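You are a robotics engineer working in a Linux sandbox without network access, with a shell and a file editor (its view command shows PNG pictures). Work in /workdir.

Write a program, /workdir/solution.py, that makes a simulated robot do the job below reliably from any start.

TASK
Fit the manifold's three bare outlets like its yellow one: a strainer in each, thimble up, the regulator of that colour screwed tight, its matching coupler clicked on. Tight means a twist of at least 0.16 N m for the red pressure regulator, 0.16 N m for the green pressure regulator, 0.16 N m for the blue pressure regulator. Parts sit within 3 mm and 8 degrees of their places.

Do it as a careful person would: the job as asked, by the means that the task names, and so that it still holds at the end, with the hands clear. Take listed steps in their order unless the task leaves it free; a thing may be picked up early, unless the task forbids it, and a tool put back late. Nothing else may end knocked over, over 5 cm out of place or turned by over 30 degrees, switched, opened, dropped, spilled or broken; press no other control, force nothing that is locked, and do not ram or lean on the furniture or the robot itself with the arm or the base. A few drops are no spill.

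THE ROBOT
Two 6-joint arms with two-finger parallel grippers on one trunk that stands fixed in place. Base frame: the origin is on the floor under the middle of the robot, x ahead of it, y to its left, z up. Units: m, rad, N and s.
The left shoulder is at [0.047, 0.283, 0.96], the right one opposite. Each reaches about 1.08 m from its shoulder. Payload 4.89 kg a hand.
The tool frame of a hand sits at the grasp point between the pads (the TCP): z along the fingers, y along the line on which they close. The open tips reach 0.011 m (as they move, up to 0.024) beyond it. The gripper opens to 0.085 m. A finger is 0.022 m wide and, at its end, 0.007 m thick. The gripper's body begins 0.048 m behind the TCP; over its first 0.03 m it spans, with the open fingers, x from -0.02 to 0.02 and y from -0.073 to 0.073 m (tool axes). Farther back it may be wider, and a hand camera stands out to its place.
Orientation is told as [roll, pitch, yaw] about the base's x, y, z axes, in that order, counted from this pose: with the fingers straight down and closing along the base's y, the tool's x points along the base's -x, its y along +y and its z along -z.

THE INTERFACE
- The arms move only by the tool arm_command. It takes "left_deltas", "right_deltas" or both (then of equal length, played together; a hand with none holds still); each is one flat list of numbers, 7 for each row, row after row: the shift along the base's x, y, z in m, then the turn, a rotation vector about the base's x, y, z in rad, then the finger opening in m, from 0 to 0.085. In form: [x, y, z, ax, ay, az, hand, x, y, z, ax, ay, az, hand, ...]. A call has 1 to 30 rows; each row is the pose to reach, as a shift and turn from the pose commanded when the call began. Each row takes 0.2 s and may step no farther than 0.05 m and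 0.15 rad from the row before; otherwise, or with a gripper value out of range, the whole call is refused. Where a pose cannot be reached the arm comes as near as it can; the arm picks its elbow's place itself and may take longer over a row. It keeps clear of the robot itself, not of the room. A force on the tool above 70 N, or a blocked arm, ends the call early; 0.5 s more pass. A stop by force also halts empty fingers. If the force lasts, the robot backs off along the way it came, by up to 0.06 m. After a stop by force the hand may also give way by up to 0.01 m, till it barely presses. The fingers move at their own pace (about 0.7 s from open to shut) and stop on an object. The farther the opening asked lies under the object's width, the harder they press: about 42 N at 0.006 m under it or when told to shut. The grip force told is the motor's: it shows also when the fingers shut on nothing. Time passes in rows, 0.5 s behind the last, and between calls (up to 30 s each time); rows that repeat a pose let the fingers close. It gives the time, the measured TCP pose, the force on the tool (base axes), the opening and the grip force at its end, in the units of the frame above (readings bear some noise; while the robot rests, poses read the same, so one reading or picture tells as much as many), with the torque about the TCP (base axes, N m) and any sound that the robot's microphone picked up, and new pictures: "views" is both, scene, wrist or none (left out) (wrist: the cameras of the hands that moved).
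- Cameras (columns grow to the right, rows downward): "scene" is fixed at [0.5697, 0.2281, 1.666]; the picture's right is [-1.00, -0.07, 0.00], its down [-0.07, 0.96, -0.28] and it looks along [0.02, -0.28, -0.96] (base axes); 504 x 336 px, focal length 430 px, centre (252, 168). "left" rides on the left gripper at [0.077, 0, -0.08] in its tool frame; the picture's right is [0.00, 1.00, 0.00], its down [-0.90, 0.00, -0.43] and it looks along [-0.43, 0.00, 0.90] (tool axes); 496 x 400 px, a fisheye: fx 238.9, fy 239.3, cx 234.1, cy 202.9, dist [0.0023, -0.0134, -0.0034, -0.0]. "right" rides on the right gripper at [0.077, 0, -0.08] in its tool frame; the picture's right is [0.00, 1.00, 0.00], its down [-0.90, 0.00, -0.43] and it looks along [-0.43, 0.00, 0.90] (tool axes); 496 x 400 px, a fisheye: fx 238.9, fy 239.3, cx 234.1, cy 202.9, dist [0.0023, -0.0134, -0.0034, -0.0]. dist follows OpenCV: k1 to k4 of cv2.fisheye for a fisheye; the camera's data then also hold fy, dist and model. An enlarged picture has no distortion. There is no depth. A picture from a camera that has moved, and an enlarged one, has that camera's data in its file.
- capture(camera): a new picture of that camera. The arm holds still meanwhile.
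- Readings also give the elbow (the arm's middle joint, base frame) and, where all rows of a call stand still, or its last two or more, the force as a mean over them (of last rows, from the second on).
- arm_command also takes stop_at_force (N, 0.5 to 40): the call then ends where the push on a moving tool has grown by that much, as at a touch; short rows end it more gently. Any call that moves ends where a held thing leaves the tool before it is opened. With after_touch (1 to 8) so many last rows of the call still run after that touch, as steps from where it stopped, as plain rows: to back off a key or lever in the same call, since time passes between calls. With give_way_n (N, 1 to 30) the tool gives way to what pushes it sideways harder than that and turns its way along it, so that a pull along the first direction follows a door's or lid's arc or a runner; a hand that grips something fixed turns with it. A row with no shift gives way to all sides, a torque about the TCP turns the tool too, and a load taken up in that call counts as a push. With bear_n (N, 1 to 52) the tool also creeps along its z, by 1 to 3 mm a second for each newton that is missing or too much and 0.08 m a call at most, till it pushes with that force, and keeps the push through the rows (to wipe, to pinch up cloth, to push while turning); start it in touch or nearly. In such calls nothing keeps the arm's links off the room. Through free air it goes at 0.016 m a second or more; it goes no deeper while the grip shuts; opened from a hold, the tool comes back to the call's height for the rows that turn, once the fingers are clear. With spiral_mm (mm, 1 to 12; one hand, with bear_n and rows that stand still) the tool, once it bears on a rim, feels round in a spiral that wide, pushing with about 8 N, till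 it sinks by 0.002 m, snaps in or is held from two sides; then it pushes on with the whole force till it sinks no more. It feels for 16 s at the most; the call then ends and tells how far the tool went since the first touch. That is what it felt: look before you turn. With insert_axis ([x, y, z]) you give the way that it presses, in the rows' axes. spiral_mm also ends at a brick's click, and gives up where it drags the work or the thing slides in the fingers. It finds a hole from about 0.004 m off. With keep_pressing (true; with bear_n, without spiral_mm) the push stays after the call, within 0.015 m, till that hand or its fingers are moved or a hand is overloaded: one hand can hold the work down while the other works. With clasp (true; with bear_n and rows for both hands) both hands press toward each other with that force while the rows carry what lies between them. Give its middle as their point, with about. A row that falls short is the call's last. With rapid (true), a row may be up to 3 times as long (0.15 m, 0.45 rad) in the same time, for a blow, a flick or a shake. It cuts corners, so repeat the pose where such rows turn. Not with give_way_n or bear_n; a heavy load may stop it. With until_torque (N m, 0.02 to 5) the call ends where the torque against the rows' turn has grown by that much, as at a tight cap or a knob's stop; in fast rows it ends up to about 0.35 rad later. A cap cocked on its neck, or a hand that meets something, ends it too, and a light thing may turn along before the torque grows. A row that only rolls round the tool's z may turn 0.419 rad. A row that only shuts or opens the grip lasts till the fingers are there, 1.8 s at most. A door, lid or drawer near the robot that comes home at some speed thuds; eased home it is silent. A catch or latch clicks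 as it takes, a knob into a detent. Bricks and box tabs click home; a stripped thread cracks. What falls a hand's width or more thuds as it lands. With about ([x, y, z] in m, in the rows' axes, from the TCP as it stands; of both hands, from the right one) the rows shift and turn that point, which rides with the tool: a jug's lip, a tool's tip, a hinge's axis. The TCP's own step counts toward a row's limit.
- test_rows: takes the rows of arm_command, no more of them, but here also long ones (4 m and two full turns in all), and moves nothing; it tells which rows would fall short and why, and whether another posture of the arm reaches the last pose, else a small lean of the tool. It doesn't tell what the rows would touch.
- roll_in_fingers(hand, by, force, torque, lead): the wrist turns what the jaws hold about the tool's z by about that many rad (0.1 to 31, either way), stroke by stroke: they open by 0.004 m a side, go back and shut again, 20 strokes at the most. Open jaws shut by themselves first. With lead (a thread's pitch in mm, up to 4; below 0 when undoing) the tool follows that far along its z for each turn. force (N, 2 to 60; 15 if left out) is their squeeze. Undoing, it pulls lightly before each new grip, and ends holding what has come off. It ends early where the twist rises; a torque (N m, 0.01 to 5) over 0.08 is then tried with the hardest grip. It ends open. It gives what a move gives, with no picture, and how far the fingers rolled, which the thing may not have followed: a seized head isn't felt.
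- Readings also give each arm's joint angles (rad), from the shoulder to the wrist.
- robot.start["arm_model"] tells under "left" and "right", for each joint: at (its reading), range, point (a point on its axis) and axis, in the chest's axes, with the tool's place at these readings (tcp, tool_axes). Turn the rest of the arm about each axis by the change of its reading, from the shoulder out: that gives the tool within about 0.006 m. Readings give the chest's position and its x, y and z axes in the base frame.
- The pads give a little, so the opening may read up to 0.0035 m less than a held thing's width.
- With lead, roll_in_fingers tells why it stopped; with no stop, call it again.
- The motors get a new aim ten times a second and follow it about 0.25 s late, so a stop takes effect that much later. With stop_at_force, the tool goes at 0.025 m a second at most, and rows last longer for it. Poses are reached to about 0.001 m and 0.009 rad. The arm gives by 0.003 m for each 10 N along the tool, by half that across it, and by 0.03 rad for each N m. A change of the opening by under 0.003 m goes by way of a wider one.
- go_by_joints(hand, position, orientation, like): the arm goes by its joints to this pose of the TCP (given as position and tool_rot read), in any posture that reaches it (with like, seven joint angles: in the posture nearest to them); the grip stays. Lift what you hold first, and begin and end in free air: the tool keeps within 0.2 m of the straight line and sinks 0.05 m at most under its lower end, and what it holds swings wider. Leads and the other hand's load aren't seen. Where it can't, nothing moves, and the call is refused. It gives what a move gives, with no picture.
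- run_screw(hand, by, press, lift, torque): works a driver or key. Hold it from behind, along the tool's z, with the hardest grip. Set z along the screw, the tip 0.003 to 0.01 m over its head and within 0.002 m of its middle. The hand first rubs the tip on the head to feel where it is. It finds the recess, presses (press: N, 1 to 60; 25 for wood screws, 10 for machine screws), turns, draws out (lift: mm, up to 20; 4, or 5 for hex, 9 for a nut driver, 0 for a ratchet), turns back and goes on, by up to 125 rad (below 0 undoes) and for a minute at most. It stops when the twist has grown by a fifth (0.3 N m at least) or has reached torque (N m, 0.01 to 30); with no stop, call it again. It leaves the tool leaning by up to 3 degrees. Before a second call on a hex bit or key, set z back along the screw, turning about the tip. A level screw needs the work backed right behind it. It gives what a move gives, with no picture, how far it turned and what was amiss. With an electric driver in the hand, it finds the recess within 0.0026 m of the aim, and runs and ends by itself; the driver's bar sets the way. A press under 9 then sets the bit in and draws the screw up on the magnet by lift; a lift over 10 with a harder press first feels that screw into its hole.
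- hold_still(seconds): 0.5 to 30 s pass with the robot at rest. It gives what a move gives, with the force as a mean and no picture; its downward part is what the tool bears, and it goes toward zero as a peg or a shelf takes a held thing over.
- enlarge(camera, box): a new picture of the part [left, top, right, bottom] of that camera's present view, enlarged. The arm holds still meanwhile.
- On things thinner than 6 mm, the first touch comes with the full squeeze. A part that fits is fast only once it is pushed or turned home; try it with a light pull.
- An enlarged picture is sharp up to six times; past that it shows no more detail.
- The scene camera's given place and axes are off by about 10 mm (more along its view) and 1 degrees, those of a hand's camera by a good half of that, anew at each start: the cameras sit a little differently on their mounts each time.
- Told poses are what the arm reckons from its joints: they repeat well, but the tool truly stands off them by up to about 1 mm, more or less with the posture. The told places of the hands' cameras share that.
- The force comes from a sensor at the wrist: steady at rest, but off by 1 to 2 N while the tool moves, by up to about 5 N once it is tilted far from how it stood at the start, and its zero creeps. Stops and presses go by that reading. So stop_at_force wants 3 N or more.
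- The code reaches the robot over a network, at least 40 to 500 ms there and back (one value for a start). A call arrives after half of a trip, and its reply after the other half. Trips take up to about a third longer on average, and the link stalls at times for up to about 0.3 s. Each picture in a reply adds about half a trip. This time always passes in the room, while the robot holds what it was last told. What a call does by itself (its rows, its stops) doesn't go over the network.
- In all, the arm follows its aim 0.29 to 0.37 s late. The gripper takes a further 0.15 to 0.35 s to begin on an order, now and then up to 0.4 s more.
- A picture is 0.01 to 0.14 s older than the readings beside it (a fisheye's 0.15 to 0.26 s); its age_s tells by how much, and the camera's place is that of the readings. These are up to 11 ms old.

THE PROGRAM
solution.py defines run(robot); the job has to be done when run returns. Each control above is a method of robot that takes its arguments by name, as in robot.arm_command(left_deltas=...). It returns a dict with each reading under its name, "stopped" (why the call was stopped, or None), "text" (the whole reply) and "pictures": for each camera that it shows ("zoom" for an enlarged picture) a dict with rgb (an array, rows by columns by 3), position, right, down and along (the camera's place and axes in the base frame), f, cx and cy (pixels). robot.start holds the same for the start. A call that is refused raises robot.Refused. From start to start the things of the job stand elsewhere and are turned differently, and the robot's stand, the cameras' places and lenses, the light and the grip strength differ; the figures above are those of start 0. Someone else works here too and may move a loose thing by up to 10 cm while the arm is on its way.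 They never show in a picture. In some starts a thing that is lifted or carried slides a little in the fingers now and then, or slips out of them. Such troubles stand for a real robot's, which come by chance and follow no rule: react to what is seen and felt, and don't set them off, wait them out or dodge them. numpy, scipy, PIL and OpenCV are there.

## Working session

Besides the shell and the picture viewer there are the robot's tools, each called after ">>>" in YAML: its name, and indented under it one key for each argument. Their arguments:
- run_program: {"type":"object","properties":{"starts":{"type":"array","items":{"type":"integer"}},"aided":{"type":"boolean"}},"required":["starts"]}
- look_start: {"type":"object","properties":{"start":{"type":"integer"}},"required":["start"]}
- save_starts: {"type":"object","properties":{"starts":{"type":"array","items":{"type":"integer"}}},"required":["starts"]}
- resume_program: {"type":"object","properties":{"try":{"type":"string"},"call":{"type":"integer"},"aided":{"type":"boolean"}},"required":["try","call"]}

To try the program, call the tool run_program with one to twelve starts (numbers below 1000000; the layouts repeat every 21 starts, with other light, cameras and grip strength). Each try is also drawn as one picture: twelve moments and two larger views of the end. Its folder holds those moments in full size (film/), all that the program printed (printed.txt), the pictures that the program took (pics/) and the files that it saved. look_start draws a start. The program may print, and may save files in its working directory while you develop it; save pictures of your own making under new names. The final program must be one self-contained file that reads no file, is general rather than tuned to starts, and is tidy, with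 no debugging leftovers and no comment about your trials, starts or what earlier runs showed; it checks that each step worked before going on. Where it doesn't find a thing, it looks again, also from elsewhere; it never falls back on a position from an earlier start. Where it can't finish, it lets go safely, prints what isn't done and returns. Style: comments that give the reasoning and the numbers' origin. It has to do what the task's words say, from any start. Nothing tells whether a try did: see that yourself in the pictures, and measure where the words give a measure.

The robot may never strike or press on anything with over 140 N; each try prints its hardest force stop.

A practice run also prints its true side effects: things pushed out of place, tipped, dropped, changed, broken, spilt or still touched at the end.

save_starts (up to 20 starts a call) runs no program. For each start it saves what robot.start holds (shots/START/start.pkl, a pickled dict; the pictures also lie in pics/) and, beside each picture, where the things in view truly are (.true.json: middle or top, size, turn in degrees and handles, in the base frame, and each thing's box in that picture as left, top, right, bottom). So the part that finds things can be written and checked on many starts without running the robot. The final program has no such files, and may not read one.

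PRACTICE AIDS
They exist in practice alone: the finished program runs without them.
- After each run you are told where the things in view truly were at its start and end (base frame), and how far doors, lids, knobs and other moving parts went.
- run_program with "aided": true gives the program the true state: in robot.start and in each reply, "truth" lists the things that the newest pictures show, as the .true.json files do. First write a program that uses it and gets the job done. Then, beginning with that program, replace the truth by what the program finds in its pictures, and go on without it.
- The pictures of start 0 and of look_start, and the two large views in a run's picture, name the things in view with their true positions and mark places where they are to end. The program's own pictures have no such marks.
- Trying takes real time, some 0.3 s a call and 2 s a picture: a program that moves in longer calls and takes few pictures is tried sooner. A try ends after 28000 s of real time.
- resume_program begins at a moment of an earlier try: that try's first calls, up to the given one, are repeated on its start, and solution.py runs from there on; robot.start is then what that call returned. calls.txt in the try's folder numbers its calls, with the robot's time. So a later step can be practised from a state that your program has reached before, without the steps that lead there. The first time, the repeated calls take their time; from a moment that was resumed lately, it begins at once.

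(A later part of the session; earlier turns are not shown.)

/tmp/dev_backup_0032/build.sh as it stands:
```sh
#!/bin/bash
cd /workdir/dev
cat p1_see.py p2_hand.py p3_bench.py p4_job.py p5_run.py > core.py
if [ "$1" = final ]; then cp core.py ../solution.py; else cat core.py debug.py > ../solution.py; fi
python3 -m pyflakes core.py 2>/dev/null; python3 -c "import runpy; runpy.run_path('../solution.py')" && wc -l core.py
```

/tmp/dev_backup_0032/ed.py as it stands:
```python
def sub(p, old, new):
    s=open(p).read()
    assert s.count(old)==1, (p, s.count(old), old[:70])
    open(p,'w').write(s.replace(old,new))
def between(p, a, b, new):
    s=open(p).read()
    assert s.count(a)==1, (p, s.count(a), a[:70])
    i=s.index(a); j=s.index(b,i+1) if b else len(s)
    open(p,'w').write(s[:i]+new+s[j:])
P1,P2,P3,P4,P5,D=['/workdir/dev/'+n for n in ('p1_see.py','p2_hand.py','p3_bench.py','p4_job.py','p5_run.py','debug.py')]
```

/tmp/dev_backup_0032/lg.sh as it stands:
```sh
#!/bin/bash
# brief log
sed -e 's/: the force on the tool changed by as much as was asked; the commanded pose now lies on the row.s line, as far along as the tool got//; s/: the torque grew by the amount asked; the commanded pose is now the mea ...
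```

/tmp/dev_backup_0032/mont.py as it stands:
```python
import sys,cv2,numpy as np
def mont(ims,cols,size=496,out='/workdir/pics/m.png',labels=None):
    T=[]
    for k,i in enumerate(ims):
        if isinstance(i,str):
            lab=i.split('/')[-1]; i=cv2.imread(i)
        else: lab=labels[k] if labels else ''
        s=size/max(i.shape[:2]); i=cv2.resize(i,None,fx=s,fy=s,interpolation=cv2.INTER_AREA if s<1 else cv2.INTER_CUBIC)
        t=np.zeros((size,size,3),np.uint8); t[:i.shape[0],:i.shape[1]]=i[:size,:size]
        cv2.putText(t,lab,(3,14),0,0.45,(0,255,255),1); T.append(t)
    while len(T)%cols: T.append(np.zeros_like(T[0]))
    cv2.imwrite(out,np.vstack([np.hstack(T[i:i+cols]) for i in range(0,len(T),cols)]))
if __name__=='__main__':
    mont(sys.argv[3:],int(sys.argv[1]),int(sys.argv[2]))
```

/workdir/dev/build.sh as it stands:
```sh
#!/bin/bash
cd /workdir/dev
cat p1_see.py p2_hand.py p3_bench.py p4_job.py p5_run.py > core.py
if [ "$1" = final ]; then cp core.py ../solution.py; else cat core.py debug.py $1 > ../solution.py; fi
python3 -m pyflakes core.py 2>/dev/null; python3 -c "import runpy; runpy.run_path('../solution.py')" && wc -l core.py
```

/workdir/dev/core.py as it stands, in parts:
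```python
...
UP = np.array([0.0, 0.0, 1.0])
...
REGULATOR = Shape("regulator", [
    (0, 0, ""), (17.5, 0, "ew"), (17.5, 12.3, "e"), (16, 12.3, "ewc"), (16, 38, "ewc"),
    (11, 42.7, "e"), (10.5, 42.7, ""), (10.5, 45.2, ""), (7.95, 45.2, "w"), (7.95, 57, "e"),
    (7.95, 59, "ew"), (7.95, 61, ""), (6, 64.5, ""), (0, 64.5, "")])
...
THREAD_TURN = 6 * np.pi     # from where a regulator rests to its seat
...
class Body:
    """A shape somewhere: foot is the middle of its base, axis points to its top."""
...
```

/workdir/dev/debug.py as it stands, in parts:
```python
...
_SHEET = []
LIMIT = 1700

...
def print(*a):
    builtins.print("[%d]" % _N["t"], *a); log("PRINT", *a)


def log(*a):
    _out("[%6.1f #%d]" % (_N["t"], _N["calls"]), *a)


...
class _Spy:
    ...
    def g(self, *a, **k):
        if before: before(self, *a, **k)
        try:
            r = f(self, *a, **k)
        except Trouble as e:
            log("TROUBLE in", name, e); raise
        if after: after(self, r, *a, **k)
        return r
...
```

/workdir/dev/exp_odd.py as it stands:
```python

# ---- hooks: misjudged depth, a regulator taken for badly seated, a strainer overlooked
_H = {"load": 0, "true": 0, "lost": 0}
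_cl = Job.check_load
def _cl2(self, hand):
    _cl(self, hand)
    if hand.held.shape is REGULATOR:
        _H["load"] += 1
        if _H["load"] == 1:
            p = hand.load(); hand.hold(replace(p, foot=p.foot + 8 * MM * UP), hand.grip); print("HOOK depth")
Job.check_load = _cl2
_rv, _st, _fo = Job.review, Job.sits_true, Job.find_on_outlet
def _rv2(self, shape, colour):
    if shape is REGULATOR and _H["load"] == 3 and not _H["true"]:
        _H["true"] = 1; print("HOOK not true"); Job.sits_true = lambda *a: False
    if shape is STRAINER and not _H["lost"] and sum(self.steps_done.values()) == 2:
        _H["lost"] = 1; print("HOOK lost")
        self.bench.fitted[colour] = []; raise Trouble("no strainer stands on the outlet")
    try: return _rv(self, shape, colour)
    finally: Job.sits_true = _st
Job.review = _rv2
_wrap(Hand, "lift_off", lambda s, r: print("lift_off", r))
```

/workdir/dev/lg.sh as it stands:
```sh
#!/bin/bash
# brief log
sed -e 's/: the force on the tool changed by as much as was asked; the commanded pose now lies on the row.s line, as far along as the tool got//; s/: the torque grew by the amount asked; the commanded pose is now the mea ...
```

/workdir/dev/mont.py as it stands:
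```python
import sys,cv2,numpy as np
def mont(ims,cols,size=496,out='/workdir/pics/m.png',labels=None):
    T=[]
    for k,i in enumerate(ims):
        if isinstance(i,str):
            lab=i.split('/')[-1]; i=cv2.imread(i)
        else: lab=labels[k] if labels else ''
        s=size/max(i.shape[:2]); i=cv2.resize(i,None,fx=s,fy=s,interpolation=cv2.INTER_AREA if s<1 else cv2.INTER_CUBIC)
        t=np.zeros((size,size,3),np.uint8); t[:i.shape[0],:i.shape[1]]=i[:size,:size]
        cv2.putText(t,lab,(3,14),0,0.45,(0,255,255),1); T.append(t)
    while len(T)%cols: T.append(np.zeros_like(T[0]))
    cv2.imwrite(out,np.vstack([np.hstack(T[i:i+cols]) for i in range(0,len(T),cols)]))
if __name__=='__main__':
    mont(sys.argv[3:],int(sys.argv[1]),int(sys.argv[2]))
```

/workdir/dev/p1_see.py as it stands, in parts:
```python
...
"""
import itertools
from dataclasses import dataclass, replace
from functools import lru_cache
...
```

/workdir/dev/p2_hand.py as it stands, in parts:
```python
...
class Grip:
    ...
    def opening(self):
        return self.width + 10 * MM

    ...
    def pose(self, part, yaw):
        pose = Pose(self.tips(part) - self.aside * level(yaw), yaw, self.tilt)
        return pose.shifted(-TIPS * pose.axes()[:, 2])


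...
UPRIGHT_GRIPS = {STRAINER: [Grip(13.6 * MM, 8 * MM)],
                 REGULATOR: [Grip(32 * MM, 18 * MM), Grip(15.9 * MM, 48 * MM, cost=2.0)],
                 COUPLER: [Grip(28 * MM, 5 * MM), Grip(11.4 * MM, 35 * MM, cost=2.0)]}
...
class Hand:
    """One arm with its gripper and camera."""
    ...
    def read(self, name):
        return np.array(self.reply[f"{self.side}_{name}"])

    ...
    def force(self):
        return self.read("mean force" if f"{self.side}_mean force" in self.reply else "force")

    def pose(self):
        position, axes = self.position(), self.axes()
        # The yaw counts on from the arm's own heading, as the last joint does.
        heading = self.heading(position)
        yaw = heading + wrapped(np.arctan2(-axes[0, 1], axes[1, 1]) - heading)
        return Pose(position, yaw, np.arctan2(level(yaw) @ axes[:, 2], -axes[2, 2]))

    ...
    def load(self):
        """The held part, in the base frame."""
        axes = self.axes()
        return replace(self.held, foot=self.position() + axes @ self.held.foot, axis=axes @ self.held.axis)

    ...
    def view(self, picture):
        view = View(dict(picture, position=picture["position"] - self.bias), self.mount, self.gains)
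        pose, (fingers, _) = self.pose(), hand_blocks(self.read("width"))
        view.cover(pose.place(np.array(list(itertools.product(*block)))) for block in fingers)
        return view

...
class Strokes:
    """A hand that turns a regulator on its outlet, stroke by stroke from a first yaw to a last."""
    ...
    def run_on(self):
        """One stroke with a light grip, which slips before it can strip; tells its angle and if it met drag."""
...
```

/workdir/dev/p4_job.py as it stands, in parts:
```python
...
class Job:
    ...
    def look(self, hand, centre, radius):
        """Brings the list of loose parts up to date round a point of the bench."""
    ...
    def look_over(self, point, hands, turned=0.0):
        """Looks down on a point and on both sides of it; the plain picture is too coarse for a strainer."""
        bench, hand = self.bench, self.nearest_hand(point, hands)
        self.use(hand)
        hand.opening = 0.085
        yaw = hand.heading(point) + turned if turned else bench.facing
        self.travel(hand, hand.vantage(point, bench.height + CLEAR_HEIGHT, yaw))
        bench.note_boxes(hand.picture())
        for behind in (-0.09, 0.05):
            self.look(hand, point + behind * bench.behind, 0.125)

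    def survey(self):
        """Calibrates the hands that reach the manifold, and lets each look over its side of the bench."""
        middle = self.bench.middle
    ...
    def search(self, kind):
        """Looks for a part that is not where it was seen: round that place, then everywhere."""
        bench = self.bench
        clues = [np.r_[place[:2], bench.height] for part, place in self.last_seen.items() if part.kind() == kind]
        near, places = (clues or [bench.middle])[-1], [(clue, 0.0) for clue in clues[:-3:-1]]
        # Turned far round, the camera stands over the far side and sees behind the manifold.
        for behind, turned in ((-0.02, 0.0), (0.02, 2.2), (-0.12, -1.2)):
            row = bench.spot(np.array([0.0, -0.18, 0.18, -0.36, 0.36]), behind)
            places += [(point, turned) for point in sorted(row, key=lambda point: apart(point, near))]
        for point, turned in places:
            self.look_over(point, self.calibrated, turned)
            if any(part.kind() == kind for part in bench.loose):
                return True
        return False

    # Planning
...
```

>>> run_program:
  starts: [80,97,226,86]

```text
start 80: the program ran to its end; ended at 933 s after 586 calls; force stops 0; side effects: none; picture: runs/039_start80/film.png
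truly, at the start (base frame, m): thimble strainer middle [0.701, -0.033, 0.731], turned 86.0 degrees; thimble strainer middle [0.696, 0.258, 0.731], turned -172.0 degrees; thimble strainer middle [0.653, 0.122, 0.731], turned 124.0 degrees; red pressure regulator middle [0.746, -0.179, 0.752], turned -150.0 degrees; red hose coupler middle [0.685, 0.068, 0.744], turned -94.0 degrees; green pressure regulator middle [0.83, -0.065, 0.752], turned -146.0 degrees; green hose coupler middle [0.831, -0.155, 0.744], turned 137.0 degrees; blue pressure regulator middle [0.837, 0.013, 0.752], turned 174.0 degrees; blue hose coupler middle [0.697, -0.267, 0.744], turned 88.0 degrees
truly, at the end (base frame, m): red pressure regulator middle [0.775, 0.026, 0.809], turned 135.0 degrees; red hose coupler middle [0.775, 0.026, 0.846], turned -95.0 degrees; green pressure regulator middle [0.775, -0.046, 0.809], turned 176.0 degrees; green hose coupler middle [0.775, -0.046, 0.846], turned 129.0 degrees; blue pressure regulator middle [0.775, -0.118, 0.809], turned 174.0 degrees; blue hose coupler middle [0.775, -0.118, 0.846], turned 89.0 degrees
[139] HOOK lost
[139] The strainer for the blue outlet: no strainer stands on the outlet.
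[302] HOOK depth
[313] lift_off False
[526] HOOK not true
[538] The regulator for the red outlet: the regulator does not sit true.
[554] lift_off False
[555] The regulator for the red outlet: the part is caught on the outlet.
[933] end, real seconds 1066 cpu 136

start 97: the program ran to its end; ended at 952 s after 616 calls; force stops 0; side effects: none; picture: runs/039_start97/film.png
truly, at the start (base frame, m): thimble strainer middle [0.637, 0.171, 0.731], turned -114.0 degrees; thimble strainer middle [0.563, -0.013, 0.731], turned 81.0 degrees; thimble strainer middle [0.582, -0.056, 0.731], turned -166.0 degrees; red pressure regulator middle [0.564, -0.186, 0.752], turned -156.0 degrees; red hose coupler middle [0.74, 0.144, 0.744], turned 126.0 degrees; green pressure regulator middle [0.534, 0.057, 0.752], turned -135.0 degrees; green hose coupler middle [0.736, 0.012, 0.744], turned -110.0 degrees; blue pressure regulator middle [0.634, 0.006, 0.752], turned -128.0 degrees; blue hose coupler middle [0.499, -0.191, 0.744], turned -143.0 degrees; sealed battery No. 2 middle [0.81, -0.08, 0.77], turned -93.0 degrees; measuring jug middle [0.88, -0.23, 0.792], turned 70.0 degrees
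truly, at the end (base frame, m): red pressure regulator middle [0.675, 0.026, 0.809], turned -113.0 degrees; red hose coupler middle [0.675, 0.026, 0.846], turned 141.0 degrees; green pressure regulator middle [0.675, -0.046, 0.809], turned -151.0 degrees; green hose coupler middle [0.675, -0.046, 0.846], turned -125.0 degrees; blue pressure regulator middle [0.675, -0.118, 0.809], turned -113.0 degrees; blue hose coupler middle [0.675, -0.118, 0.846], turned -143.0 degrees
[164] HOOK lost
[164] The strainer for the red outlet: no strainer stands on the outlet.
[315] HOOK depth
[338] lift_off False
[559] HOOK not true
[568] The regulator for the blue outlet: the regulator does not sit true.
[583] lift_off False
[585] The regulator for the blue outlet: the part is caught on the outlet.
[951] end, real seconds 1158 cpu 183

start 226: the program ran to its end; ended at 1169 s after 648 calls; force stops 0; side effects: none; picture: runs/039_start226/film.png
truly, at the start (base frame, m): thimble strainer middle [0.688, 0.238, 0.731], turned -123.0 degrees; thimble strainer middle [0.795, 0.286, 0.731], turned -57.0 degrees; thimble strainer middle [0.838, 0.058, 0.731], turned -163.0 degrees; red pressure regulator middle [0.662, -0.174, 0.752], turned 84.0 degrees; red hose coupler middle [0.711, 0.407, 0.744], turned -83.0 degrees; green pressure regulator middle [0.659, 0.066, 0.752], turned -154.0 degrees; green hose coupler middle [0.662, 0.143, 0.744], turned 164.0 degrees; blue pressure regulator middle [0.618, 0.298, 0.752], turned 10.0 degrees; blue hose coupler middle [0.738, -0.093, 0.744], turned -135.0 degrees
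truly, at the end (base frame, m): red pressure regulator middle [0.775, 0.126, 0.809], turned 129.0 degrees; red hose coupler middle [0.775, 0.126, 0.846], turned -84.0 degrees; green pressure regulator middle [0.775, 0.054, 0.809], turned 176.0 degrees; green hose coupler middle [0.775, 0.054, 0.846], turned 165.0 degrees; blue pressure regulator middle [0.775, -0.018, 0.809], turned 10.0 degrees; blue hose coupler middle [0.775, -0.018, 0.846], turned -149.0 degrees
[106] The strainer for the green outlet: the fingers did not close on the part.
[196] HOOK lost
[196] The strainer for the green outlet: no strainer stands on the outlet.
[368] HOOK depth
[386] lift_off False
[672] HOOK not true
[684] The regulator for the green outlet: the regulator does not sit true.
[700] lift_off False
[701] The regulator for the green outlet: the part is caught on the outlet.
[1168] end, real seconds 1232 cpu 139

start 86: the program ran to its end; ended at 1442 s after 728 calls; force stops 0; side effects: none; picture: runs/039_start86/film.png
truly, at the start (base frame, m): thimble strainer middle [0.812, 0.297, 0.731], turned 22.0 degrees; thimble strainer middle [0.789, -0.098, 0.731], turned -26.0 degrees; thimble strainer middle [0.735, -0.144, 0.731], turned -125.0 degrees; red pressure regulator middle [0.746, 0.095, 0.752], turned 68.0 degrees; red hose coupler middle [0.769, -0.026, 0.744], turned 102.0 degrees; green pressure regulator middle [0.872, 0.198, 0.752], turned -118.0 degrees; green hose coupler middle [0.853, -0.184, 0.744], turned 86.0 degrees; blue pressure regulator middle [0.938, 0.174, 0.752], turned -81.0 degrees; blue hose coupler middle [0.886, -0.035, 0.744], turned 89.0 degrees
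truly, at the end (base frame, m): red pressure regulator middle [0.925, 0.026, 0.809], turned 0.0 degrees; red hose coupler middle [0.925, 0.026, 0.846], turned 118.0 degrees; green pressure regulator middle [0.925, -0.046, 0.809], turned -90.0 degrees; green hose coupler middle [0.925, -0.046, 0.846], turned 85.0 degrees; blue pressure regulator middle [0.925, -0.118, 0.809], turned 39.0 degrees; blue hose coupler middle [0.925, -0.118, 0.846], turned 89.0 degrees
[169] HOOK lost
[169] The strainer for the red outlet: no strainer stands on the outlet.
[254] The strainer for the red outlet: the place to look at is out of view.
[344] The strainer for the red outlet: the place to look at is out of view.
[506] HOOK depth
[523] lift_off True
[523] Setting the regulator on the green outlet: it did not go in.
[544] The regulator for the green outlet: no regulator stands on the outlet.
[814] HOOK not true
[825] The regulator for the green outlet: the regulator does not sit true.
[1077] lift_off True
[1442] end, real seconds 1458 cpu 163
```

```bash
cd /workdir; dev/lg.sh 039_start86 | awk -F'[][ ]+' '$2>165 && $2<470' | grep -v "exam pic\|close pic" | cut -c1-170 | grep -v "look " | head -30; echo ....; dev/lg.sh 039_start86 | awk -F'[][ ]+' '$2>165 && $2<470' | grep -c "look "; echo ....; dev/lg.sh 039_start86 | awk -F'[][ ]+' '$2>820 && $2<1100' | grep "==\|PRINT\|TROUBLE\|TWIST" | cut -c1-170 | head -40
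```

```text
[ 165.4 #101]    settled [ 0.2367 -0.2081  0.6535  1.3589  4.2174 -7.7463]
[ 167.1 #102]     {'saf': 6} -> stopped in row 5 [0.9181, 0.0245, 0.8167] F [0.4, 0.0, 0.7] T [0.03, 0.01, 0.01] w 0.0132
[ 167.1 #102]    let go at red strainer [925.8  25.6 782.7] ax s0.56 F [0.4 0.  0.7]
[ 169.0 #103] PRINT HOOK lost
[ 169.0 #103] TROUBLE in fit no strainer stands on the outlet
[ 169.0 #103] PRINT The strainer for the red outlet: no strainer stands on the outlet.
[ 169.0 #103] == recover
[ 170.8 #104] == search [(<<run_path>.Shape object at 0x7f72b6dd06e0>, 'red')]
[ 254.5 #154] == recover
[ 257.4 #155] == search [(<<run_path>.Shape object at 0x7f72b6dd06e0>, 'red')]
[ 344.8 #206] == recover
[ 347.6 #207] == search [(<<run_path>.Shape object at 0x7f72b6dd06e0>, 'red')]
....
70
....
[ 825.0 #453] TROUBLE in review the regulator does not sit true
[ 825.0 #453] TROUBLE in fit the regulator does not sit true
[ 825.0 #453] PRINT The regulator for the green outlet: the regulator does not sit true.
[ 825.0 #453] == recover
[ 827.0 #454] == relay ['blue regulator [938.3 174.2 720.6] ax s0.77']
[ 827.0 #454] == pick ['blue regulator [938.3 174.2 720.6] ax s0.77', 'left cost 2.9 h18 tilt 0.20 aside 0 yaws -1.44 -1.44']
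[ 846.0 #461] == put_down ['left']
[ 857.8 #469] === FIT blue regulator [774.7  69.5 720.6] ax s0.82 -> blue right cost 1.3 h18 tilt 0.10 aside 0 yaws -0.00 0.52
[ 863.8 #470] == review ['strainer', 'blue']
[ 868.2 #472] == pick ['blue regulator [774.7  69.5 720.6] ax s0.82', 'right cost 1.3 h18 tilt 0.10 aside 0 yaws -0.00 0.52']
[ 879.6 #478] == insert ['right', 'blue', 0.52]
[ 883.8 #479] == check_load ['right']
[ 894.1 #486] == review ['regulator', 'blue']
[ 896.6 #488] == screw ['blue']
[1063.2 #549] == relay ['green regulator [924.9 -46.6 782.4] ax s0.79']
[1063.2 #549] == pick ['green regulator [924.9 -46.6 782.4] ax s0.79', 'right cost 1.7 h18 tilt 0.20 aside 0 yaws 0.65 0.65']
[1077.9 #556] PRINT lift_off True
[1077.9 #556] == put_down ['right']
[1088.3 #564] === FIT green regulator [775.7  69.5 720.6] ax s0.79 -> green right cost 1.4 h18 tilt 0.20 aside 0 yaws -0.00 0.78
[1088.3 #564] == review ['strainer', 'green']
[1092.5 #566] == pick ['green regulator [775.7  69.5 720.6] ax s0.79', 'right cost 1.4 h18 tilt 0.20 aside 0 yaws -0.00 0.78']
```

```bash
cd /workdir/dev; sed -n 1,32p p1_see.py; python3 - <<'EOF'
from ed import *
sub(P4,'''        for behind in (-0.09, 0.05):
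            self.look(hand, point + behind * bench.behind, 0.125)
''','''        for behind in (-0.09, 0.05):
            # Where the arm falls short of the point, one side may be out of view.
            with contextlib.suppress(Trouble):
                self.look(hand, point + behind * bench.behind, 0.125)
''')
sub(P4,'''            self.look_over(point, self.calibrated, turned)
            if any(''','''            try:
                self.look_over(point, self.calibrated, turned)
            except Trouble as trouble:
                print(f"Searching: {trouble}.")
            if any(''')
sub(P1,'import itertools\n','import contextlib\nimport itertools\n')
EOF
./build.sh exp_odd.py
```

```text
"""Fit the manifold's three bare outlets like its yellow one.

The program finds the manifold, calibrates each hand camera on its outlets and
then sets the three strainers, screws down the three regulators and clicks on
the three couplers.  Every part is a body of revolution, so one matcher finds
it on the bench, in the fingers and in its seat.  Units: m, rad, N; the tables
of sizes are in mm.
"""
import itertools
from dataclasses import dataclass, replace
from functools import lru_cache

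import cv2
import numpy as np
from scipy.optimize import least_squares
from scipy.spatial.transform import Rotation

MM = 0.001
UP = np.array([0.0, 0.0, 1.0])
CIRCLE = np.array([[np.cos(a), np.sin(a), 0.0] for a in np.arange(32) * np.pi / 16])
COLOURS = ("red", "green", "blue")


# ------------------------------------------------------------------- shapes

class Shape:
    """A body of revolution, given by the corners (radius, height, marks) of its section.

    Marks: "e", the corner shows as an edge; "w", the wall up to the next corner
    shows as an outline; "c", that wall has the part's colour.
    """

1728 core.py
```

>>> run_program:
  starts: [86,92]

```text
start 86: the program crashed; ended at 1701 s after 867 calls; force stops 0; side effects: dm regulator red is still touched; picture: runs/040_start86/film.png
truly, at the start (base frame, m): thimble strainer middle [0.812, 0.297, 0.731], turned 22.0 degrees; thimble strainer middle [0.789, -0.098, 0.731], turned -26.0 degrees; thimble strainer middle [0.735, -0.144, 0.731], turned -125.0 degrees; red pressure regulator middle [0.746, 0.095, 0.752], turned 68.0 degrees; red hose coupler middle [0.769, -0.026, 0.744], turned 102.0 degrees; green pressure regulator middle [0.872, 0.198, 0.752], turned -118.0 degrees; green hose coupler middle [0.853, -0.184, 0.744], turned 86.0 degrees; blue pressure regulator middle [0.938, 0.174, 0.752], turned -81.0 degrees; blue hose coupler middle [0.886, -0.035, 0.744], turned 89.0 degrees
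truly, at the end (base frame, m): red pressure regulator middle [0.925, 0.026, 0.81], turned 60.0 degrees; red hose coupler middle [0.769, -0.026, 0.744], turned 102.0 degrees; green pressure regulator middle [0.925, -0.046, 0.809], turned -118.0 degrees; green hose coupler middle [0.853, -0.184, 0.744], turned 86.0 degrees; blue pressure regulator middle [0.925, -0.118, 0.809], turned 24.0 degrees; blue hose coupler middle [0.886, -0.035, 0.744], turned 89.0 degrees; sealed battery No. 2 middle [1.06, -0.08, 0.77], turned -93.0 degrees; sealed battery No. 1 middle [1.08, 0.1, 0.77], turned -86.0 degrees; tape measure middle [1.2, 0.1, 0.753], turned -60.0 degrees; sponge middle [1.21, -0.06, 0.736]; measuring jug middle [1.13, -0.23, 0.792], turned 70.0 degrees; red test lead middle [1.257, 0.259, 0.727]; red test probe middle [1.242, 0.308, 0.726], turned -90.0 degrees
[127] Setting the strainer on the green outlet: the part slipped out of the fingers.
[147] The strainer for the green outlet: no strainer stands on the outlet.
[219] HOOK lost
[219] The strainer for the green outlet: no strainer stands on the outlet.
[383] HOOK depth
[399] lift_off True
[399] Setting the regulator on the red outlet: it did not go in.
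[421] The regulator for the red outlet: no regulator stands on the outlet.
[662] HOOK not true
[673] The regulator for the red outlet: the regulator does not sit true.
[931] lift_off True
[1700] end, real seconds 1284 cpu 104
debug time limit

start 92: the program ran to its end; ended at 957 s after 524 calls; force stops 0; side effects: none; picture: runs/040_start92/film.png
truly, at the start (base frame, m): thimble strainer middle [0.696, 0.043, 0.731], turned -88.0 degrees; thimble strainer middle [0.64, 0.209, 0.731], turned 5.0 degrees; thimble strainer middle [0.657, 0.025, 0.731], turned -77.0 degrees; red pressure regulator middle [0.772, -0.168, 0.752], turned 143.0 degrees; red hose coupler middle [0.747, 0.043, 0.744], turned 37.0 degrees; green pressure regulator middle [0.715, 0.238, 0.752], turned 56.0 degrees; green hose coupler middle [0.768, -0.092, 0.744], turned 165.0 degrees; blue pressure regulator middle [0.656, 0.094, 0.752], turned 105.0 degrees; blue hose coupler middle [0.889, -0.155, 0.744], turned 57.0 degrees; measuring jug middle [1.03, -0.18, 0.792], turned 70.0 degrees
truly, at the end (base frame, m): thimble strainer middle [0.825, 0.004, 0.793], turned -79.0 degrees; thimble strainer middle [0.825, -0.068, 0.793], turned -41.0 degrees; red pressure regulator middle [0.825, 0.076, 0.809], turned -180.0 degrees; red hose coupler middle [0.825, 0.076, 0.846], turned 37.0 degrees; green pressure regulator middle [0.825, 0.004, 0.809], turned 11.0 degrees; green hose coupler middle [0.825, 0.004, 0.846], turned 164.0 degrees; blue pressure regulator middle [0.825, -0.068, 0.809], turned 105.0 degrees; blue hose coupler middle [0.825, -0.068, 0.846], turned 49.0 degrees
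[164] HOOK lost
[164] The strainer for the red outlet: no strainer stands on the outlet.
[326] HOOK depth
[341] lift_off True
[341] Setting the regulator on the green outlet: it did not go in.
[364] The regulator for the green outlet: no regulator stands on the outlet.
[525] HOOK not true
[536] The regulator for the red outlet: the regulator does not sit true.
[690] lift_off True
[956] end, real seconds 721 cpu 79
```

```bash
cd /workdir; dev/lg.sh 040_start86 | awk -F'[][ ]+' '$2>930 || $0 !~ /^\[/' | grep "==\|PRINT\|TROUBLE\|TWIST\|strokes" | cut -c1-150 | tail -22; echo; for r in 039_start86 036_start86 033_start86; do dev/lg.sh $r | grep "strokes" | cut -c1-80; done; dev/lg.sh 040_start86 | grep strokes;  dev/lg.sh 040_start86 | tail -8 | cut -c1-200
```

```text
[ 931.2 #464] == put_down ['right']
[ 941.6 #472] === FIT red regulator [775.7  69.5 720.8] ax s0.77 -> red right cost 2.1 h18 tilt 0.30 aside 0 yaws -0.00 0.26
[ 941.6 #472] == review ['strainer', 'red']
[ 945.5 #474] == pick ['red regulator [775.7  69.5 720.8] ax s0.77', 'right cost 2.1 h18 tilt 0.30 aside 0 yaws -0.00 0.26']
[ 956.1 #480] == insert ['right', 'red', 0.25]
[ 959.0 #481] == check_load ['right']
[ 965.6 #486] == review ['regulator', 'red']
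[ 968.1 #488] == screw ['red']
[ 968.1 #488]    strokes right 0.4 0.39 -0.13
-0.09 -0.09 -0.10 -0.11 -0.11 [1372.0 #675] TWIST 0.03
-0.10 -0.08 -0.09 -0.07 -0.09 -0.08 -0.09 -0.05 -0.08 -0.10 -0.04 -0.08 -0.09 -0.08 -0.04 -0.11 -0.09 -0.09 -0.11 -0.13 [1416.8 #702] TWIST 0.11
-0.15 -0.11 -0.12 -0.15 -0.11 [1431.0 #710] TWIST 0.05
-0.12 -0.13 -0.13 -0.12 -0.13 [1453.7 #722] TWIST 0.06
-0.08 -0.09 -0.08 -0.09 -0.11 [1476.2 #734] TWIST 0.05
-0.12 -0.11 -0.10 -0.08 -0.08 -0.08 -0.09 -0.12 -0.06 -0.10 -0.11 -0.10 -0.07 -0.10 -0.11 -0.13 -0.08 -0.12 -0.10 -0.08 [1521.2 #761] TWIST 0.09
-0.10 -0.10 -0.13 -0.12 -0.10 [1535.8 #769] TWIST 0.07
-0.09 -0.13 -0.08 -0.06 -0.10 -0.13 -0.09 -0.07 -0.06 -0.10 -0.11 -0.12 -0.12 -0.11 -0.06 -0.10 -0.11 -0.05 -0.10 -0.09 [1580.4 #796] TWIST 0.13
-0.13 -0.12 -0.08 -0.11 -0.15 [1594.5 #804] TWIST 0.06
-0.10 -0.07 -0.12 -0.08 -0.09 -0.11 -0.08 -0.11 -0.10 -0.09 -0.12 -0.09 -0.08 -0.16 -0.13 -0.11 -0.11 -0.10 -0.13 -0.09 [1640.3 #831] TWIST 0.09
-0.11 -0.11 -0.13 -0.13 -0.10 -0.12 -0.12 -0.11 -0.09 -0.11 -0.13 -0.13 -0.11 -0.13 -0.08 -0.11 -0.04 -0.08 -0.10 -0.09 [1677.5 #854] TWIST 0.13
-0.08 -0.07 -0.03 -0.08 -0.09 -0.09 -0.06 [1700.7 #867] == recover
[1700.7 #867] PRINT end, real seconds 1284 cpu 104

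[ 575.5 #344]    strokes right 0.4 1.18 -0.13
[ 896.6 #488]    strokes right 0.2 1.44 -0.79
[1123.3 #584]    strokes right 0.3 1.31 -0.52
[ 214.4 #133]    strokes right 0.3 1.31 -0.53
[ 448.5 #233]    strokes right 0.4 0.39 -0.13
[ 856.3 #439]    strokes right 0.2 1.44 -0.79
[ 202.0 #123]    strokes right 0.3 1.31 -0.52
[ 410.8 #206]    strokes right 0.4 0.39 -0.13
[ 811.6 #405]    strokes right 0.2 1.44 -0.79
[ 460.8 #269]    strokes right 0.3 1.31 -0.53
[ 743.1 #388]    strokes right 0.2 1.44 -0.79
[ 968.1 #488]    strokes right 0.4 0.39 -0.13
-0.12 -0.11 -0.10 -0.08 -0.08 -0.08 -0.09 -0.12 -0.06 -0.10 -0.11 -0.10 -0.07 -0.10 -0.11 -0.13 -0.08 -0.12 -0.10 -0.08 [1521.2 #761] TWIST 0.09
-0.10 -0.10 -0.13 -0.12 -0.10 [1535.8 #769] TWIST 0.07
-0.09 -0.13 -0.08 -0.06 -0.10 -0.13 -0.09 -0.07 -0.06 -0.10 -0.11 -0.12 -0.12 -0.11 -0.06 -0.10 -0.11 -0.05 -0.10 -0.09 [1580.4 #796] TWIST 0.13
-0.13 -0.12 -0.08 -0.11 -0.15 [1594.5 #804] TWIST 0.06
-0.10 -0.07 -0.12 -0.08 -0.09 -0.11 -0.08 -0.11 -0.10 -0.09 -0.12 -0.09 -0.08 -0.16 -0.13 -0.11 -0.11 -0.10 -0.13 -0.09 [1640.3 #831] TWIST 0.09
-0.11 -0.11 -0.13 -0.13 -0.10 -0.12 -0.12 -0.11 -0.09 -0.11 -0.13 -0.13 -0.11 -0.13 -0.08 -0.11 -0.04 -0.08 -0.10 -0.09 [1677.5 #854] TWIST 0.13
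-0.08 -0.07 -0.03 -0.08 -0.09 -0.09 -0.06 [1700.7 #867] == recover
[1700.7 #867] PRINT end, real seconds 1284 cpu 104
```

```bash
cd /workdir; dev/lg.sh 040_start86 | grep -A16 "956.1 #480" | cut -c1-230; echo; dev/lg.sh 036_start86 | grep -B12 -A6 "strokes right 0.4" | cut -c1-230; sed -n 492,503p runs/040_start86/calls.txt | tr '\n' ';'
```

```text
[ 956.1 #480]    held [ 6.2852 -0.     44.2277] [-0.2974  0.     -0.9547] w 0.0312 29.1
[ 956.1 #480] == insert ['right', 'red', 0.25]
[ 959.0 #481] == check_load ['right']
[ 959.0 #482]    held [ 6.2934  0.     44.2538] [-0.2974 -0.     -0.9547] w 0.0312
[ 959.0 #483]    close pic 483 red outlet [925.2  25.4 787.7] ax s0.83 c0.93 d[-0.2 -0.  -0.1]
[ 961.2 #484]    settled [-0.3275 -0.0059 -0.4724 -2.0064 -3.6379  3.3945]
[ 963.6 #485]     {'saf': 6} -> stopped in row 8 [0.9183, 0.0236, 0.8267] F [1.0, 0.0, 1.1] T [-0.03, 0.13, 0.06] w 0.0312
[ 963.6 #485]    let go at red regulator [925.1  25.5 782.6] ax s0.58 F [1.  0.  1.1]
[ 965.6 #486] == review ['regulator', 'red']
[ 968.1 #488]    close pic 488 red regulator [925.2  25.5 782.6] ax s0.73 c0.92 d[-0.2  0.1 -0. ]
[ 968.1 #488] == screw ['red']
[ 968.1 #488]    strokes right 0.4 0.39 -0.13
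[ 971.1 #490]    close pic 490 red regulator [925.5  25.7 782. ] ax s0.76 c0.95 d[ 0.3  0.2 -0.6]
[ 975.1 #491]     {'saf': 6} -> None [0.9163, 0.0248, 0.8276] F [1.13, 0.07, 0.56] T [-0.03, 0.12, 0.06] w 0.0424
-0.09 -0.09 -0.10 -0.11 -0.11 [1372.0 #675] TWIST 0.03
-0.10 -0.08 -0.09 -0.07 -0.09 -0.08 -0.09 -0.05 -0.08 -0.10 -0.04 -0.08 -0.09 -0.08 -0.04 -0.11 -0.09 -0.09 -0.11 -0.13 [1416.8 #702] TWIST 0.11
-0.15 -0.11 -0.12 -0.15 -0.11 [1431.0 #710] TWIST 0.05
-0.12 -0.13 -0.13 -0.12 -0.13 [1453.7 #722] TWIST 0.06

[ 426.8 #220]     {'saf': 6} -> None [0.739, 0.0945, 0.7647] F [0.66, 0.13, 0.65] T [-0.02, 0.12, 0.04] w 0.0424
[ 428.9 #221]    held [ 5.8321  0.     44.3767] [-0.2993 -0.     -0.9541] w 0.0316 28.9
[ 428.9 #221] == insert ['right', 'red', 0.25]
[ 432.0 #222] == check_load ['right']
[ 432.0 #223]    held [ 5.8706  0.     44.5014] [-0.2993 -0.     -0.9541] w 0.0316
[ 432.0 #224]    close pic 224 red outlet [925.1  25.2 787.9] ax s0.85 c0.93 d[-0.3 -0.1  0.2]
[ 441.8 #229]    settled [ 0.6755 -0.0382  0.2307  2.7664  0.7353 -2.2633]
[ 444.1 #230]     {'saf': 6} -> stopped in row 8 [0.9177, 0.0234, 0.8263] F [1.1, 0.4, 1.6] T [-0.08, 0.07, 0.04] w 0.0316
[ 444.1 #230]    let go at red regulator [925.2  25.3 782.1] ax s0.66 F [1.1 0.4 1.6]
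[ 446.0 #231] == review ['regulator', 'red']
[ 448.5 #233]    close pic 233 red regulator [925.   25.2 782.5] ax s0.73 c0.93 d[-0.4 -0.1 -0. ]
[ 448.5 #233] == screw ['red']
[ 448.5 #233]    strokes right 0.4 0.39 -0.13
[ 451.5 #235]    close pic 235 red regulator [925.6  25.4 781.8] ax s0.79 c0.95 d[ 0.6  0.2 -0.7]
[ 455.7 #236]     {'saf': 6} -> None [0.9159, 0.0241, 0.8271] F [1.12, 0.02, 0.6] T [-0.02, 0.17, 0.04] w 0.0416
[ 754.5 #383]     {'rapid': False, 'until_torque': 0.1} -> stopped in row 2 [0.9169, 0.0223, 0.8224] F [1.3, -0.5, 0.7] T [-0.12, 0.09, -0.17] w 0.0316
0.22 0.24 0.27 0.29 0.34 0.26 0.32 0.34 0.28 0.37 0.27 0.35 0.26 0.30 0.34 0.32 0.41 [ 785.0 #403] TWIST 0.36
[ 787.5 #405]    close pic 405 red regulator [924.5  25.4 777.5] ax s0.70 c0.94 d[-0.9  0.1 -0. ]
[ 787.5 #406]    close pic 406 red regulator [921.8  24.6 782.5] ax[-0.03  0.01  1.  ] s0.47 c0.93 d[-3.6 -0.8  0. ]
492 976.8 s arm_command;493 978.6 s arm_command;494 980.7 s arm_command;495 982.6 s arm_command;496 984.6 s arm_command;497 986.5 s arm_command;498 988.7 s arm_command;499 990.6 s arm_command;500 992.6 s arm_command;501 994.5 s arm_command;502 996.6 s arm_command;503 998.5 s arm_command;
```

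```bash
cd /workdir/dev; cat > exp_res.py <<'EOF'

def run(robot):
    st = pickle.load(open('/workdir/runs/040_start86/state.pkl', 'rb'))
    s0 = pickle.load(open('/workdir/shots/21/start.pkl', 'rb'))
    spy = _Spy(robot); now = robot.start; spy.start = s0
    hand = Hand(spy, 'right'); hand.reply = now
    hand.mount, hand.bias, hand.gains = st['hands']['right']
    grip = replace(UPRIGHT_GRIPS[REGULATOR][0], tilt=0.4); hand.opening = grip.opening()
    reg = Body(REGULATOR, 'red', np.array([0.9255, 0.0257, 0.7826]), UP)
    s = Strokes(hand, grip, reg, 0.39, -0.13)
    send = hand.send
    def send2(rows, **o):
        r = send(rows, **o); rec.append("y%.2f w%.1f g%.0f F%s" % (hand.pose().yaw, hand.read('width') * 1000, hand.read('finger_force'), np.round(hand.force(), 0).astype(int).tolist())); return r
    hand.send = send2
    for n in range(44):
        rec = []
        angle, met = s.run_on()
        reg.foot[2] = max(reg.foot[2] - 0.005 / THREAD_TURN * angle, 0.7776)
        t = [x for x in robot.capture(camera='right').get('truth', []) if 'red pressure' in str(x)]
        log(n, '%.2f' % angle, met, t and {k: v for k, v in t[0].items() if k not in ('name', 'size', 'box', 'handles')}, *rec)
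        if met: break
EOF
sed -i 's/^LIMIT = 1700/LIMIT = 2600/' debug.py; ./build.sh exp_res.py
```

```text
1728 core.py
```

>>> resume_program:
  try: "040_start86"
  call: 491
  aided: true

```text
start 86: the program ran to its end; ended at 1376 s after 220 calls; force stops 0; side effects: none; picture: runs/041_start86/film.png
truly, at the start (base frame, m): thimble strainer middle [0.812, 0.297, 0.731], turned 22.0 degrees; thimble strainer middle [0.789, -0.098, 0.731], turned -26.0 degrees; thimble strainer middle [0.735, -0.144, 0.731], turned -125.0 degrees; red pressure regulator middle [0.746, 0.095, 0.752], turned 68.0 degrees; red hose coupler middle [0.769, -0.026, 0.744], turned 102.0 degrees; green pressure regulator middle [0.872, 0.198, 0.752], turned -118.0 degrees; green hose coupler middle [0.853, -0.184, 0.744], turned 86.0 degrees; blue pressure regulator middle [0.938, 0.174, 0.752], turned -81.0 degrees; blue hose coupler middle [0.886, -0.035, 0.744], turned 89.0 degrees
truly, at the end (base frame, m): thimble strainer middle [0.925, 0.025, 0.793], turned 29.0 degrees; thimble strainer middle [0.925, -0.046, 0.793], turned -82.0 degrees; thimble strainer middle [0.925, -0.118, 0.793], turned -126.0 degrees; red pressure regulator middle [0.925, 0.026, 0.811], turned -160.0 degrees; red hose coupler middle [0.769, -0.026, 0.744], turned 102.0 degrees; green pressure regulator middle [0.925, -0.046, 0.809], turned -118.0 degrees; green hose coupler middle [0.853, -0.184, 0.744], turned 86.0 degrees; blue pressure regulator middle [0.925, -0.118, 0.809], turned 24.0 degrees; blue hose coupler middle [0.886, -0.035, 0.744], turned 89.0 degrees; sealed battery No. 1 middle [1.08, 0.1, 0.77], turned -86.0 degrees; sealed battery No.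 2 middle [1.06, -0.08, 0.77], turned -93.0 degrees; tape measure middle [1.2, 0.1, 0.753], turned -60.0 degrees; sponge middle [1.21, -0.06, 0.736]; measuring jug middle [1.13, -0.23, 0.792], turned 70.0 degrees; red test lead middle [1.257, 0.259, 0.727]; red test probe middle [1.242, 0.308, 0.726], turned -90.0 degrees
```

```bash
cd /workdir; head -2 runs/041_start86/log.txt | cut -c1-330; python3 - <<'EOF'
import re
o=[]
for l in open('/workdir/runs/041_start86/log.txt'):
    m=re.search(r"\] (\d+) ([\d.]+) (\w+) .*?\[[\d.]+, [-\d.]+, ([\d.]+)\].*?turn\w*': ([-\d.]+)",l)
    if m: o.append((m[2],m[4],float(m[5]),re.findall(r"g(\d+)",l),re.findall(r"F\[[^\]]*, (-?\d+)\]",l)))
print(' | '.join('%s z%s d%.0f g%s F%s'%(b[0],b[1][2:],(a[2]-b[2]+180)%360-180,b[3][1],b[4][2]) for a,b in zip(o,o[1:])))
EOF
```

```text
[ 984.2 #4] 0 0.52 False {'centre': [0.925, 0.026, 0.814], 'yaw': 62.0, 'tilt': 0, 'foot_top_z': [0.782, 0.846]} y0.39 w42.4 g0 F[1, 1, 0] y0.39 w31.6 g11 F[1, 1, 0] y-0.13 w31.6 g11 F[1, 0, 3] y-0.13 w42.0 g0 F[1, 0, 1]
[ 992.4 #8] 1 0.52 False {'centre': [0.925, 0.026, 0.814], 'yaw': 32.0, 'tilt': 0, 'foot_top_z': [0.781, 0.846]} y0.39 w42.0 g0 F[1, 1, 0] y0.39 w31.6 g11 F[1, 0, 0] y-0.13 w31.6 g11 F[0, -1, 3] y-0.13 w42.0 g0 F[1, 0, 1]
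```

```bash
cd /workdir; python3 - <<'EOF'
import re
o=[]
for l in open('/workdir/runs/041_start86/log.txt'):
    m=re.search(r"\] (\d+) ([\d.]+) (\w+) .*?\[[\d.]+, [-\d.]+, ([\d.]+)\].*?yaw': ([-\d.]+)",l)
    if m: o.append((m[2],m[4],float(m[5]),re.findall(r"w([\d.]+) g(\d+)",l),re.findall(r"F\[[^\]]*, (-?\d+)\]",l)))
print(' | '.join('%s d%.0f g%s F%s'%(b[1][3:],(a[2]-b[2]+180)%360-180,b[3][1][1],b[4][2]) for a,b in zip(o,o[1:])))
EOF
sed -n '30p;40p' runs/041_start86/log.txt | cut -c1-330
```

```text
14 d30 g11 F3 | 14 d29 g11 F5 | 13 d29 g10 F3 | 13 d30 g11 F3 | 13 d29 g9 F4 | 13 d30 g11 F3 | 13 d29 g9 F4 | 13 d29 g8 F5 | 12 d29 g9 F5 | 12 d29 g8 F4 | 12 d29 g8 F5 | 12 d30 g8 F5 | 12 d29 g11 F4 | 12 d29 g11 F5 | 12 d30 g10 F5 | 11 d29 g11 F4 | 11 d28 g11 F5 | 11 d30 g11 F5 | 11 d28 g11 F5 | 11 d21 g11 F5 | 11 d19 g8 F5 | 11 d2 g10 F4 | 11 d0 g10 F5 | 11 d1 g6 F5 | 11 d0 g7 F5 | 11 d-2 g7 F5 | 11 d-1 g7 F5 | 11 d0 g8 F5 | 11 d0 g7 F6 | 11 d-1 g8 F7 | 11 d2 g8 F6 | 11 d-1 g8 F6 | 11 d0 g8 F7 | 11 d-1 g8 F8 | 11 d0 g9 F7 | 11 d0 g9 F8 | 11 d-1 g9 F8 | 11 d0 g9 F7 | 11 d0 g9 F8 | 11 d-4 g9 F8 | 11 d-1 g9 F8 | 11 d-1 g10 F7 | 11 d-5 g10 F7
[1240.8 #120] 29 0.52 False {'centre': [0.925, 0.026, 0.811], 'yaw': -173.0, 'tilt': 0, 'foot_top_z': [0.779, 0.843]} y0.39 w42.8 g2 F[1, -5, 1] y0.39 w31.2 g7 F[2, -12, 2] y-0.13 w31.6 g8 F[2, -16, 6] y-0.13 w42.0 g0 F[1, 0, 1]
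[1335.9 #160] 39 0.52 False {'centre': [0.925, 0.026, 0.811], 'yaw': -171.0, 'tilt': 0, 'foot_top_z': [0.779, 0.843]} y0.39 w43.6 g4 F[1, -8, 3] y0.39 w32.0 g9 F[5, -16, 4] y-0.13 w32.8 g11 F[-2, -22, 8] y-0.13 w42.0 g0 F[1, 0, 1]
```

```bash
cd /workdir/runs/041_start86; sed -n '12p;16,24p' log.txt | sed 's/{.*}//' | cut -c1-200; ls pics/*.png | wc -l; ls film; cd pics; F=($(ls *right.png)); python3 - "${F[@]}" <<'EOF'
import sys,json
for f in sys.argv[1:][-44::4]: print(f,json.load(open(f[:-3]+'json'))['position'],end='; ')
EOF
python3 /workdir/dev/mont.py 3 496 ${F[-38]} ${F[-1]} ../film/$(ls ../film | sed -n 9p)
```

```text
[1079.6 #48] 11 0.52 False  y0.39 w42.0 g0 F[1, 0, 0] y0.39 w31.6 g8 F[1, -3, 1] y-0.13 w31.6 g9 F[1, -5, 5] y-0.13 w42.0 g0 F[1, 0, 1]
[1114.3 #64] 15 0.52 False  y0.39 w42.0 g0 F[1, 0, 0] y0.38 w31.6 g10 F[3, -4, 1] y-0.13 w31.2 g11 F[3, -7, 5] y-0.13 w42.0 g0 F[1, 0, 0]
[1123.5 #68] 16 0.51 False  y0.39 w42.0 g0 F[1, 0, 0] y0.39 w31.6 g11 F[2, -5, 1] y-0.12 w31.6 g11 F[2, -9, 4] y-0.12 w42.0 g0 F[1, 0, 0]
[1132.5 #72] 17 0.52 False  y0.39 w42.0 g0 F[1, 0, 0] y0.39 w31.6 g11 F[2, -6, 1] y-0.13 w31.6 g11 F[2, -10, 5] y-0.13 w42.4 g0 F[1, 0, 0]
[1141.2 #76] 18 0.52 False  y0.39 w42.4 g0 F[1, 0, 0] y0.39 w31.6 g11 F[2, -6, 2] y-0.13 w31.6 g11 F[2, -10, 5] y-0.13 w42.0 g0 F[1, 0, 0]
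[1150.0 #80] 19 0.52 False  y0.40 w42.4 g0 F[1, 0, 0] y0.39 w31.6 g11 F[2, -7, 1] y-0.13 w31.6 g11 F[1, -12, 5] y-0.13 w42.4 g0 F[1, 0, 0]
[1159.2 #84] 20 0.51 False  y0.39 w42.4 g0 F[1, -1, 0] y0.38 w32.0 g11 F[3, -9, 2] y-0.12 w32.0 g11 F[5, -12, 5] y-0.12 w42.4 g0 F[1, -1, 0]
[1168.9 #88] 21 0.52 False  y0.39 w42.8 g0 F[1, -2, 0] y0.39 w31.2 g8 F[4, -9, 1] y-0.13 w31.2 g8 F[4, -13, 5] y-0.13 w41.6 g0 F[1, 0, 0]
[1177.8 #92] 22 0.51 False  y0.40 w42.4 g1 F[1, -2, 1] y0.39 w31.6 g10 F[3, -9, 1] y-0.12 w31.2 g10 F[6, -12, 4] y-0.12 w42.0 g0 F[0, 0, 0]
[1186.8 #96] 23 0.52 False  y0.39 w42.4 g2 F[1, -4, 1] y0.39 w31.2 g10 F[5, -11, 1] y-0.13 w31.2 g10 F[6, -14, 5] y-0.13 w42.0 g0 F[1, -1, 0]
44
00_0s.png
01_46s.png
02_88s.png
03_142s.png
04_206s.png
05_327s.png
06_454s.png
07_665s.png
08_781s.png
09_964s.png
10_1126s.png
11_1376s.png
553_right.png [0.8148, 0.0398, 0.8686]; 574_right.png [0.815, 0.0397, 0.8677]; 594_right.png [0.8156, 0.0394, 0.8683]; 615_right.png [0.815, 0.0397, 0.8673]; 635_right.png [0.815, 0.0388, 0.8668]; 656_right.png [0.8154, 0.0393, 0.8665]; 677_right.png [0.8134, 0.0397, 0.8655]; 697_right.png [0.8145, 0.039, 0.8652]; 718_right.png [0.8149, 0.0394, 0.865]; 738_right.png [0.8149, 0.0391, 0.8637]; 759_right.png [0.8155, 0.0395, 0.864]; 
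```

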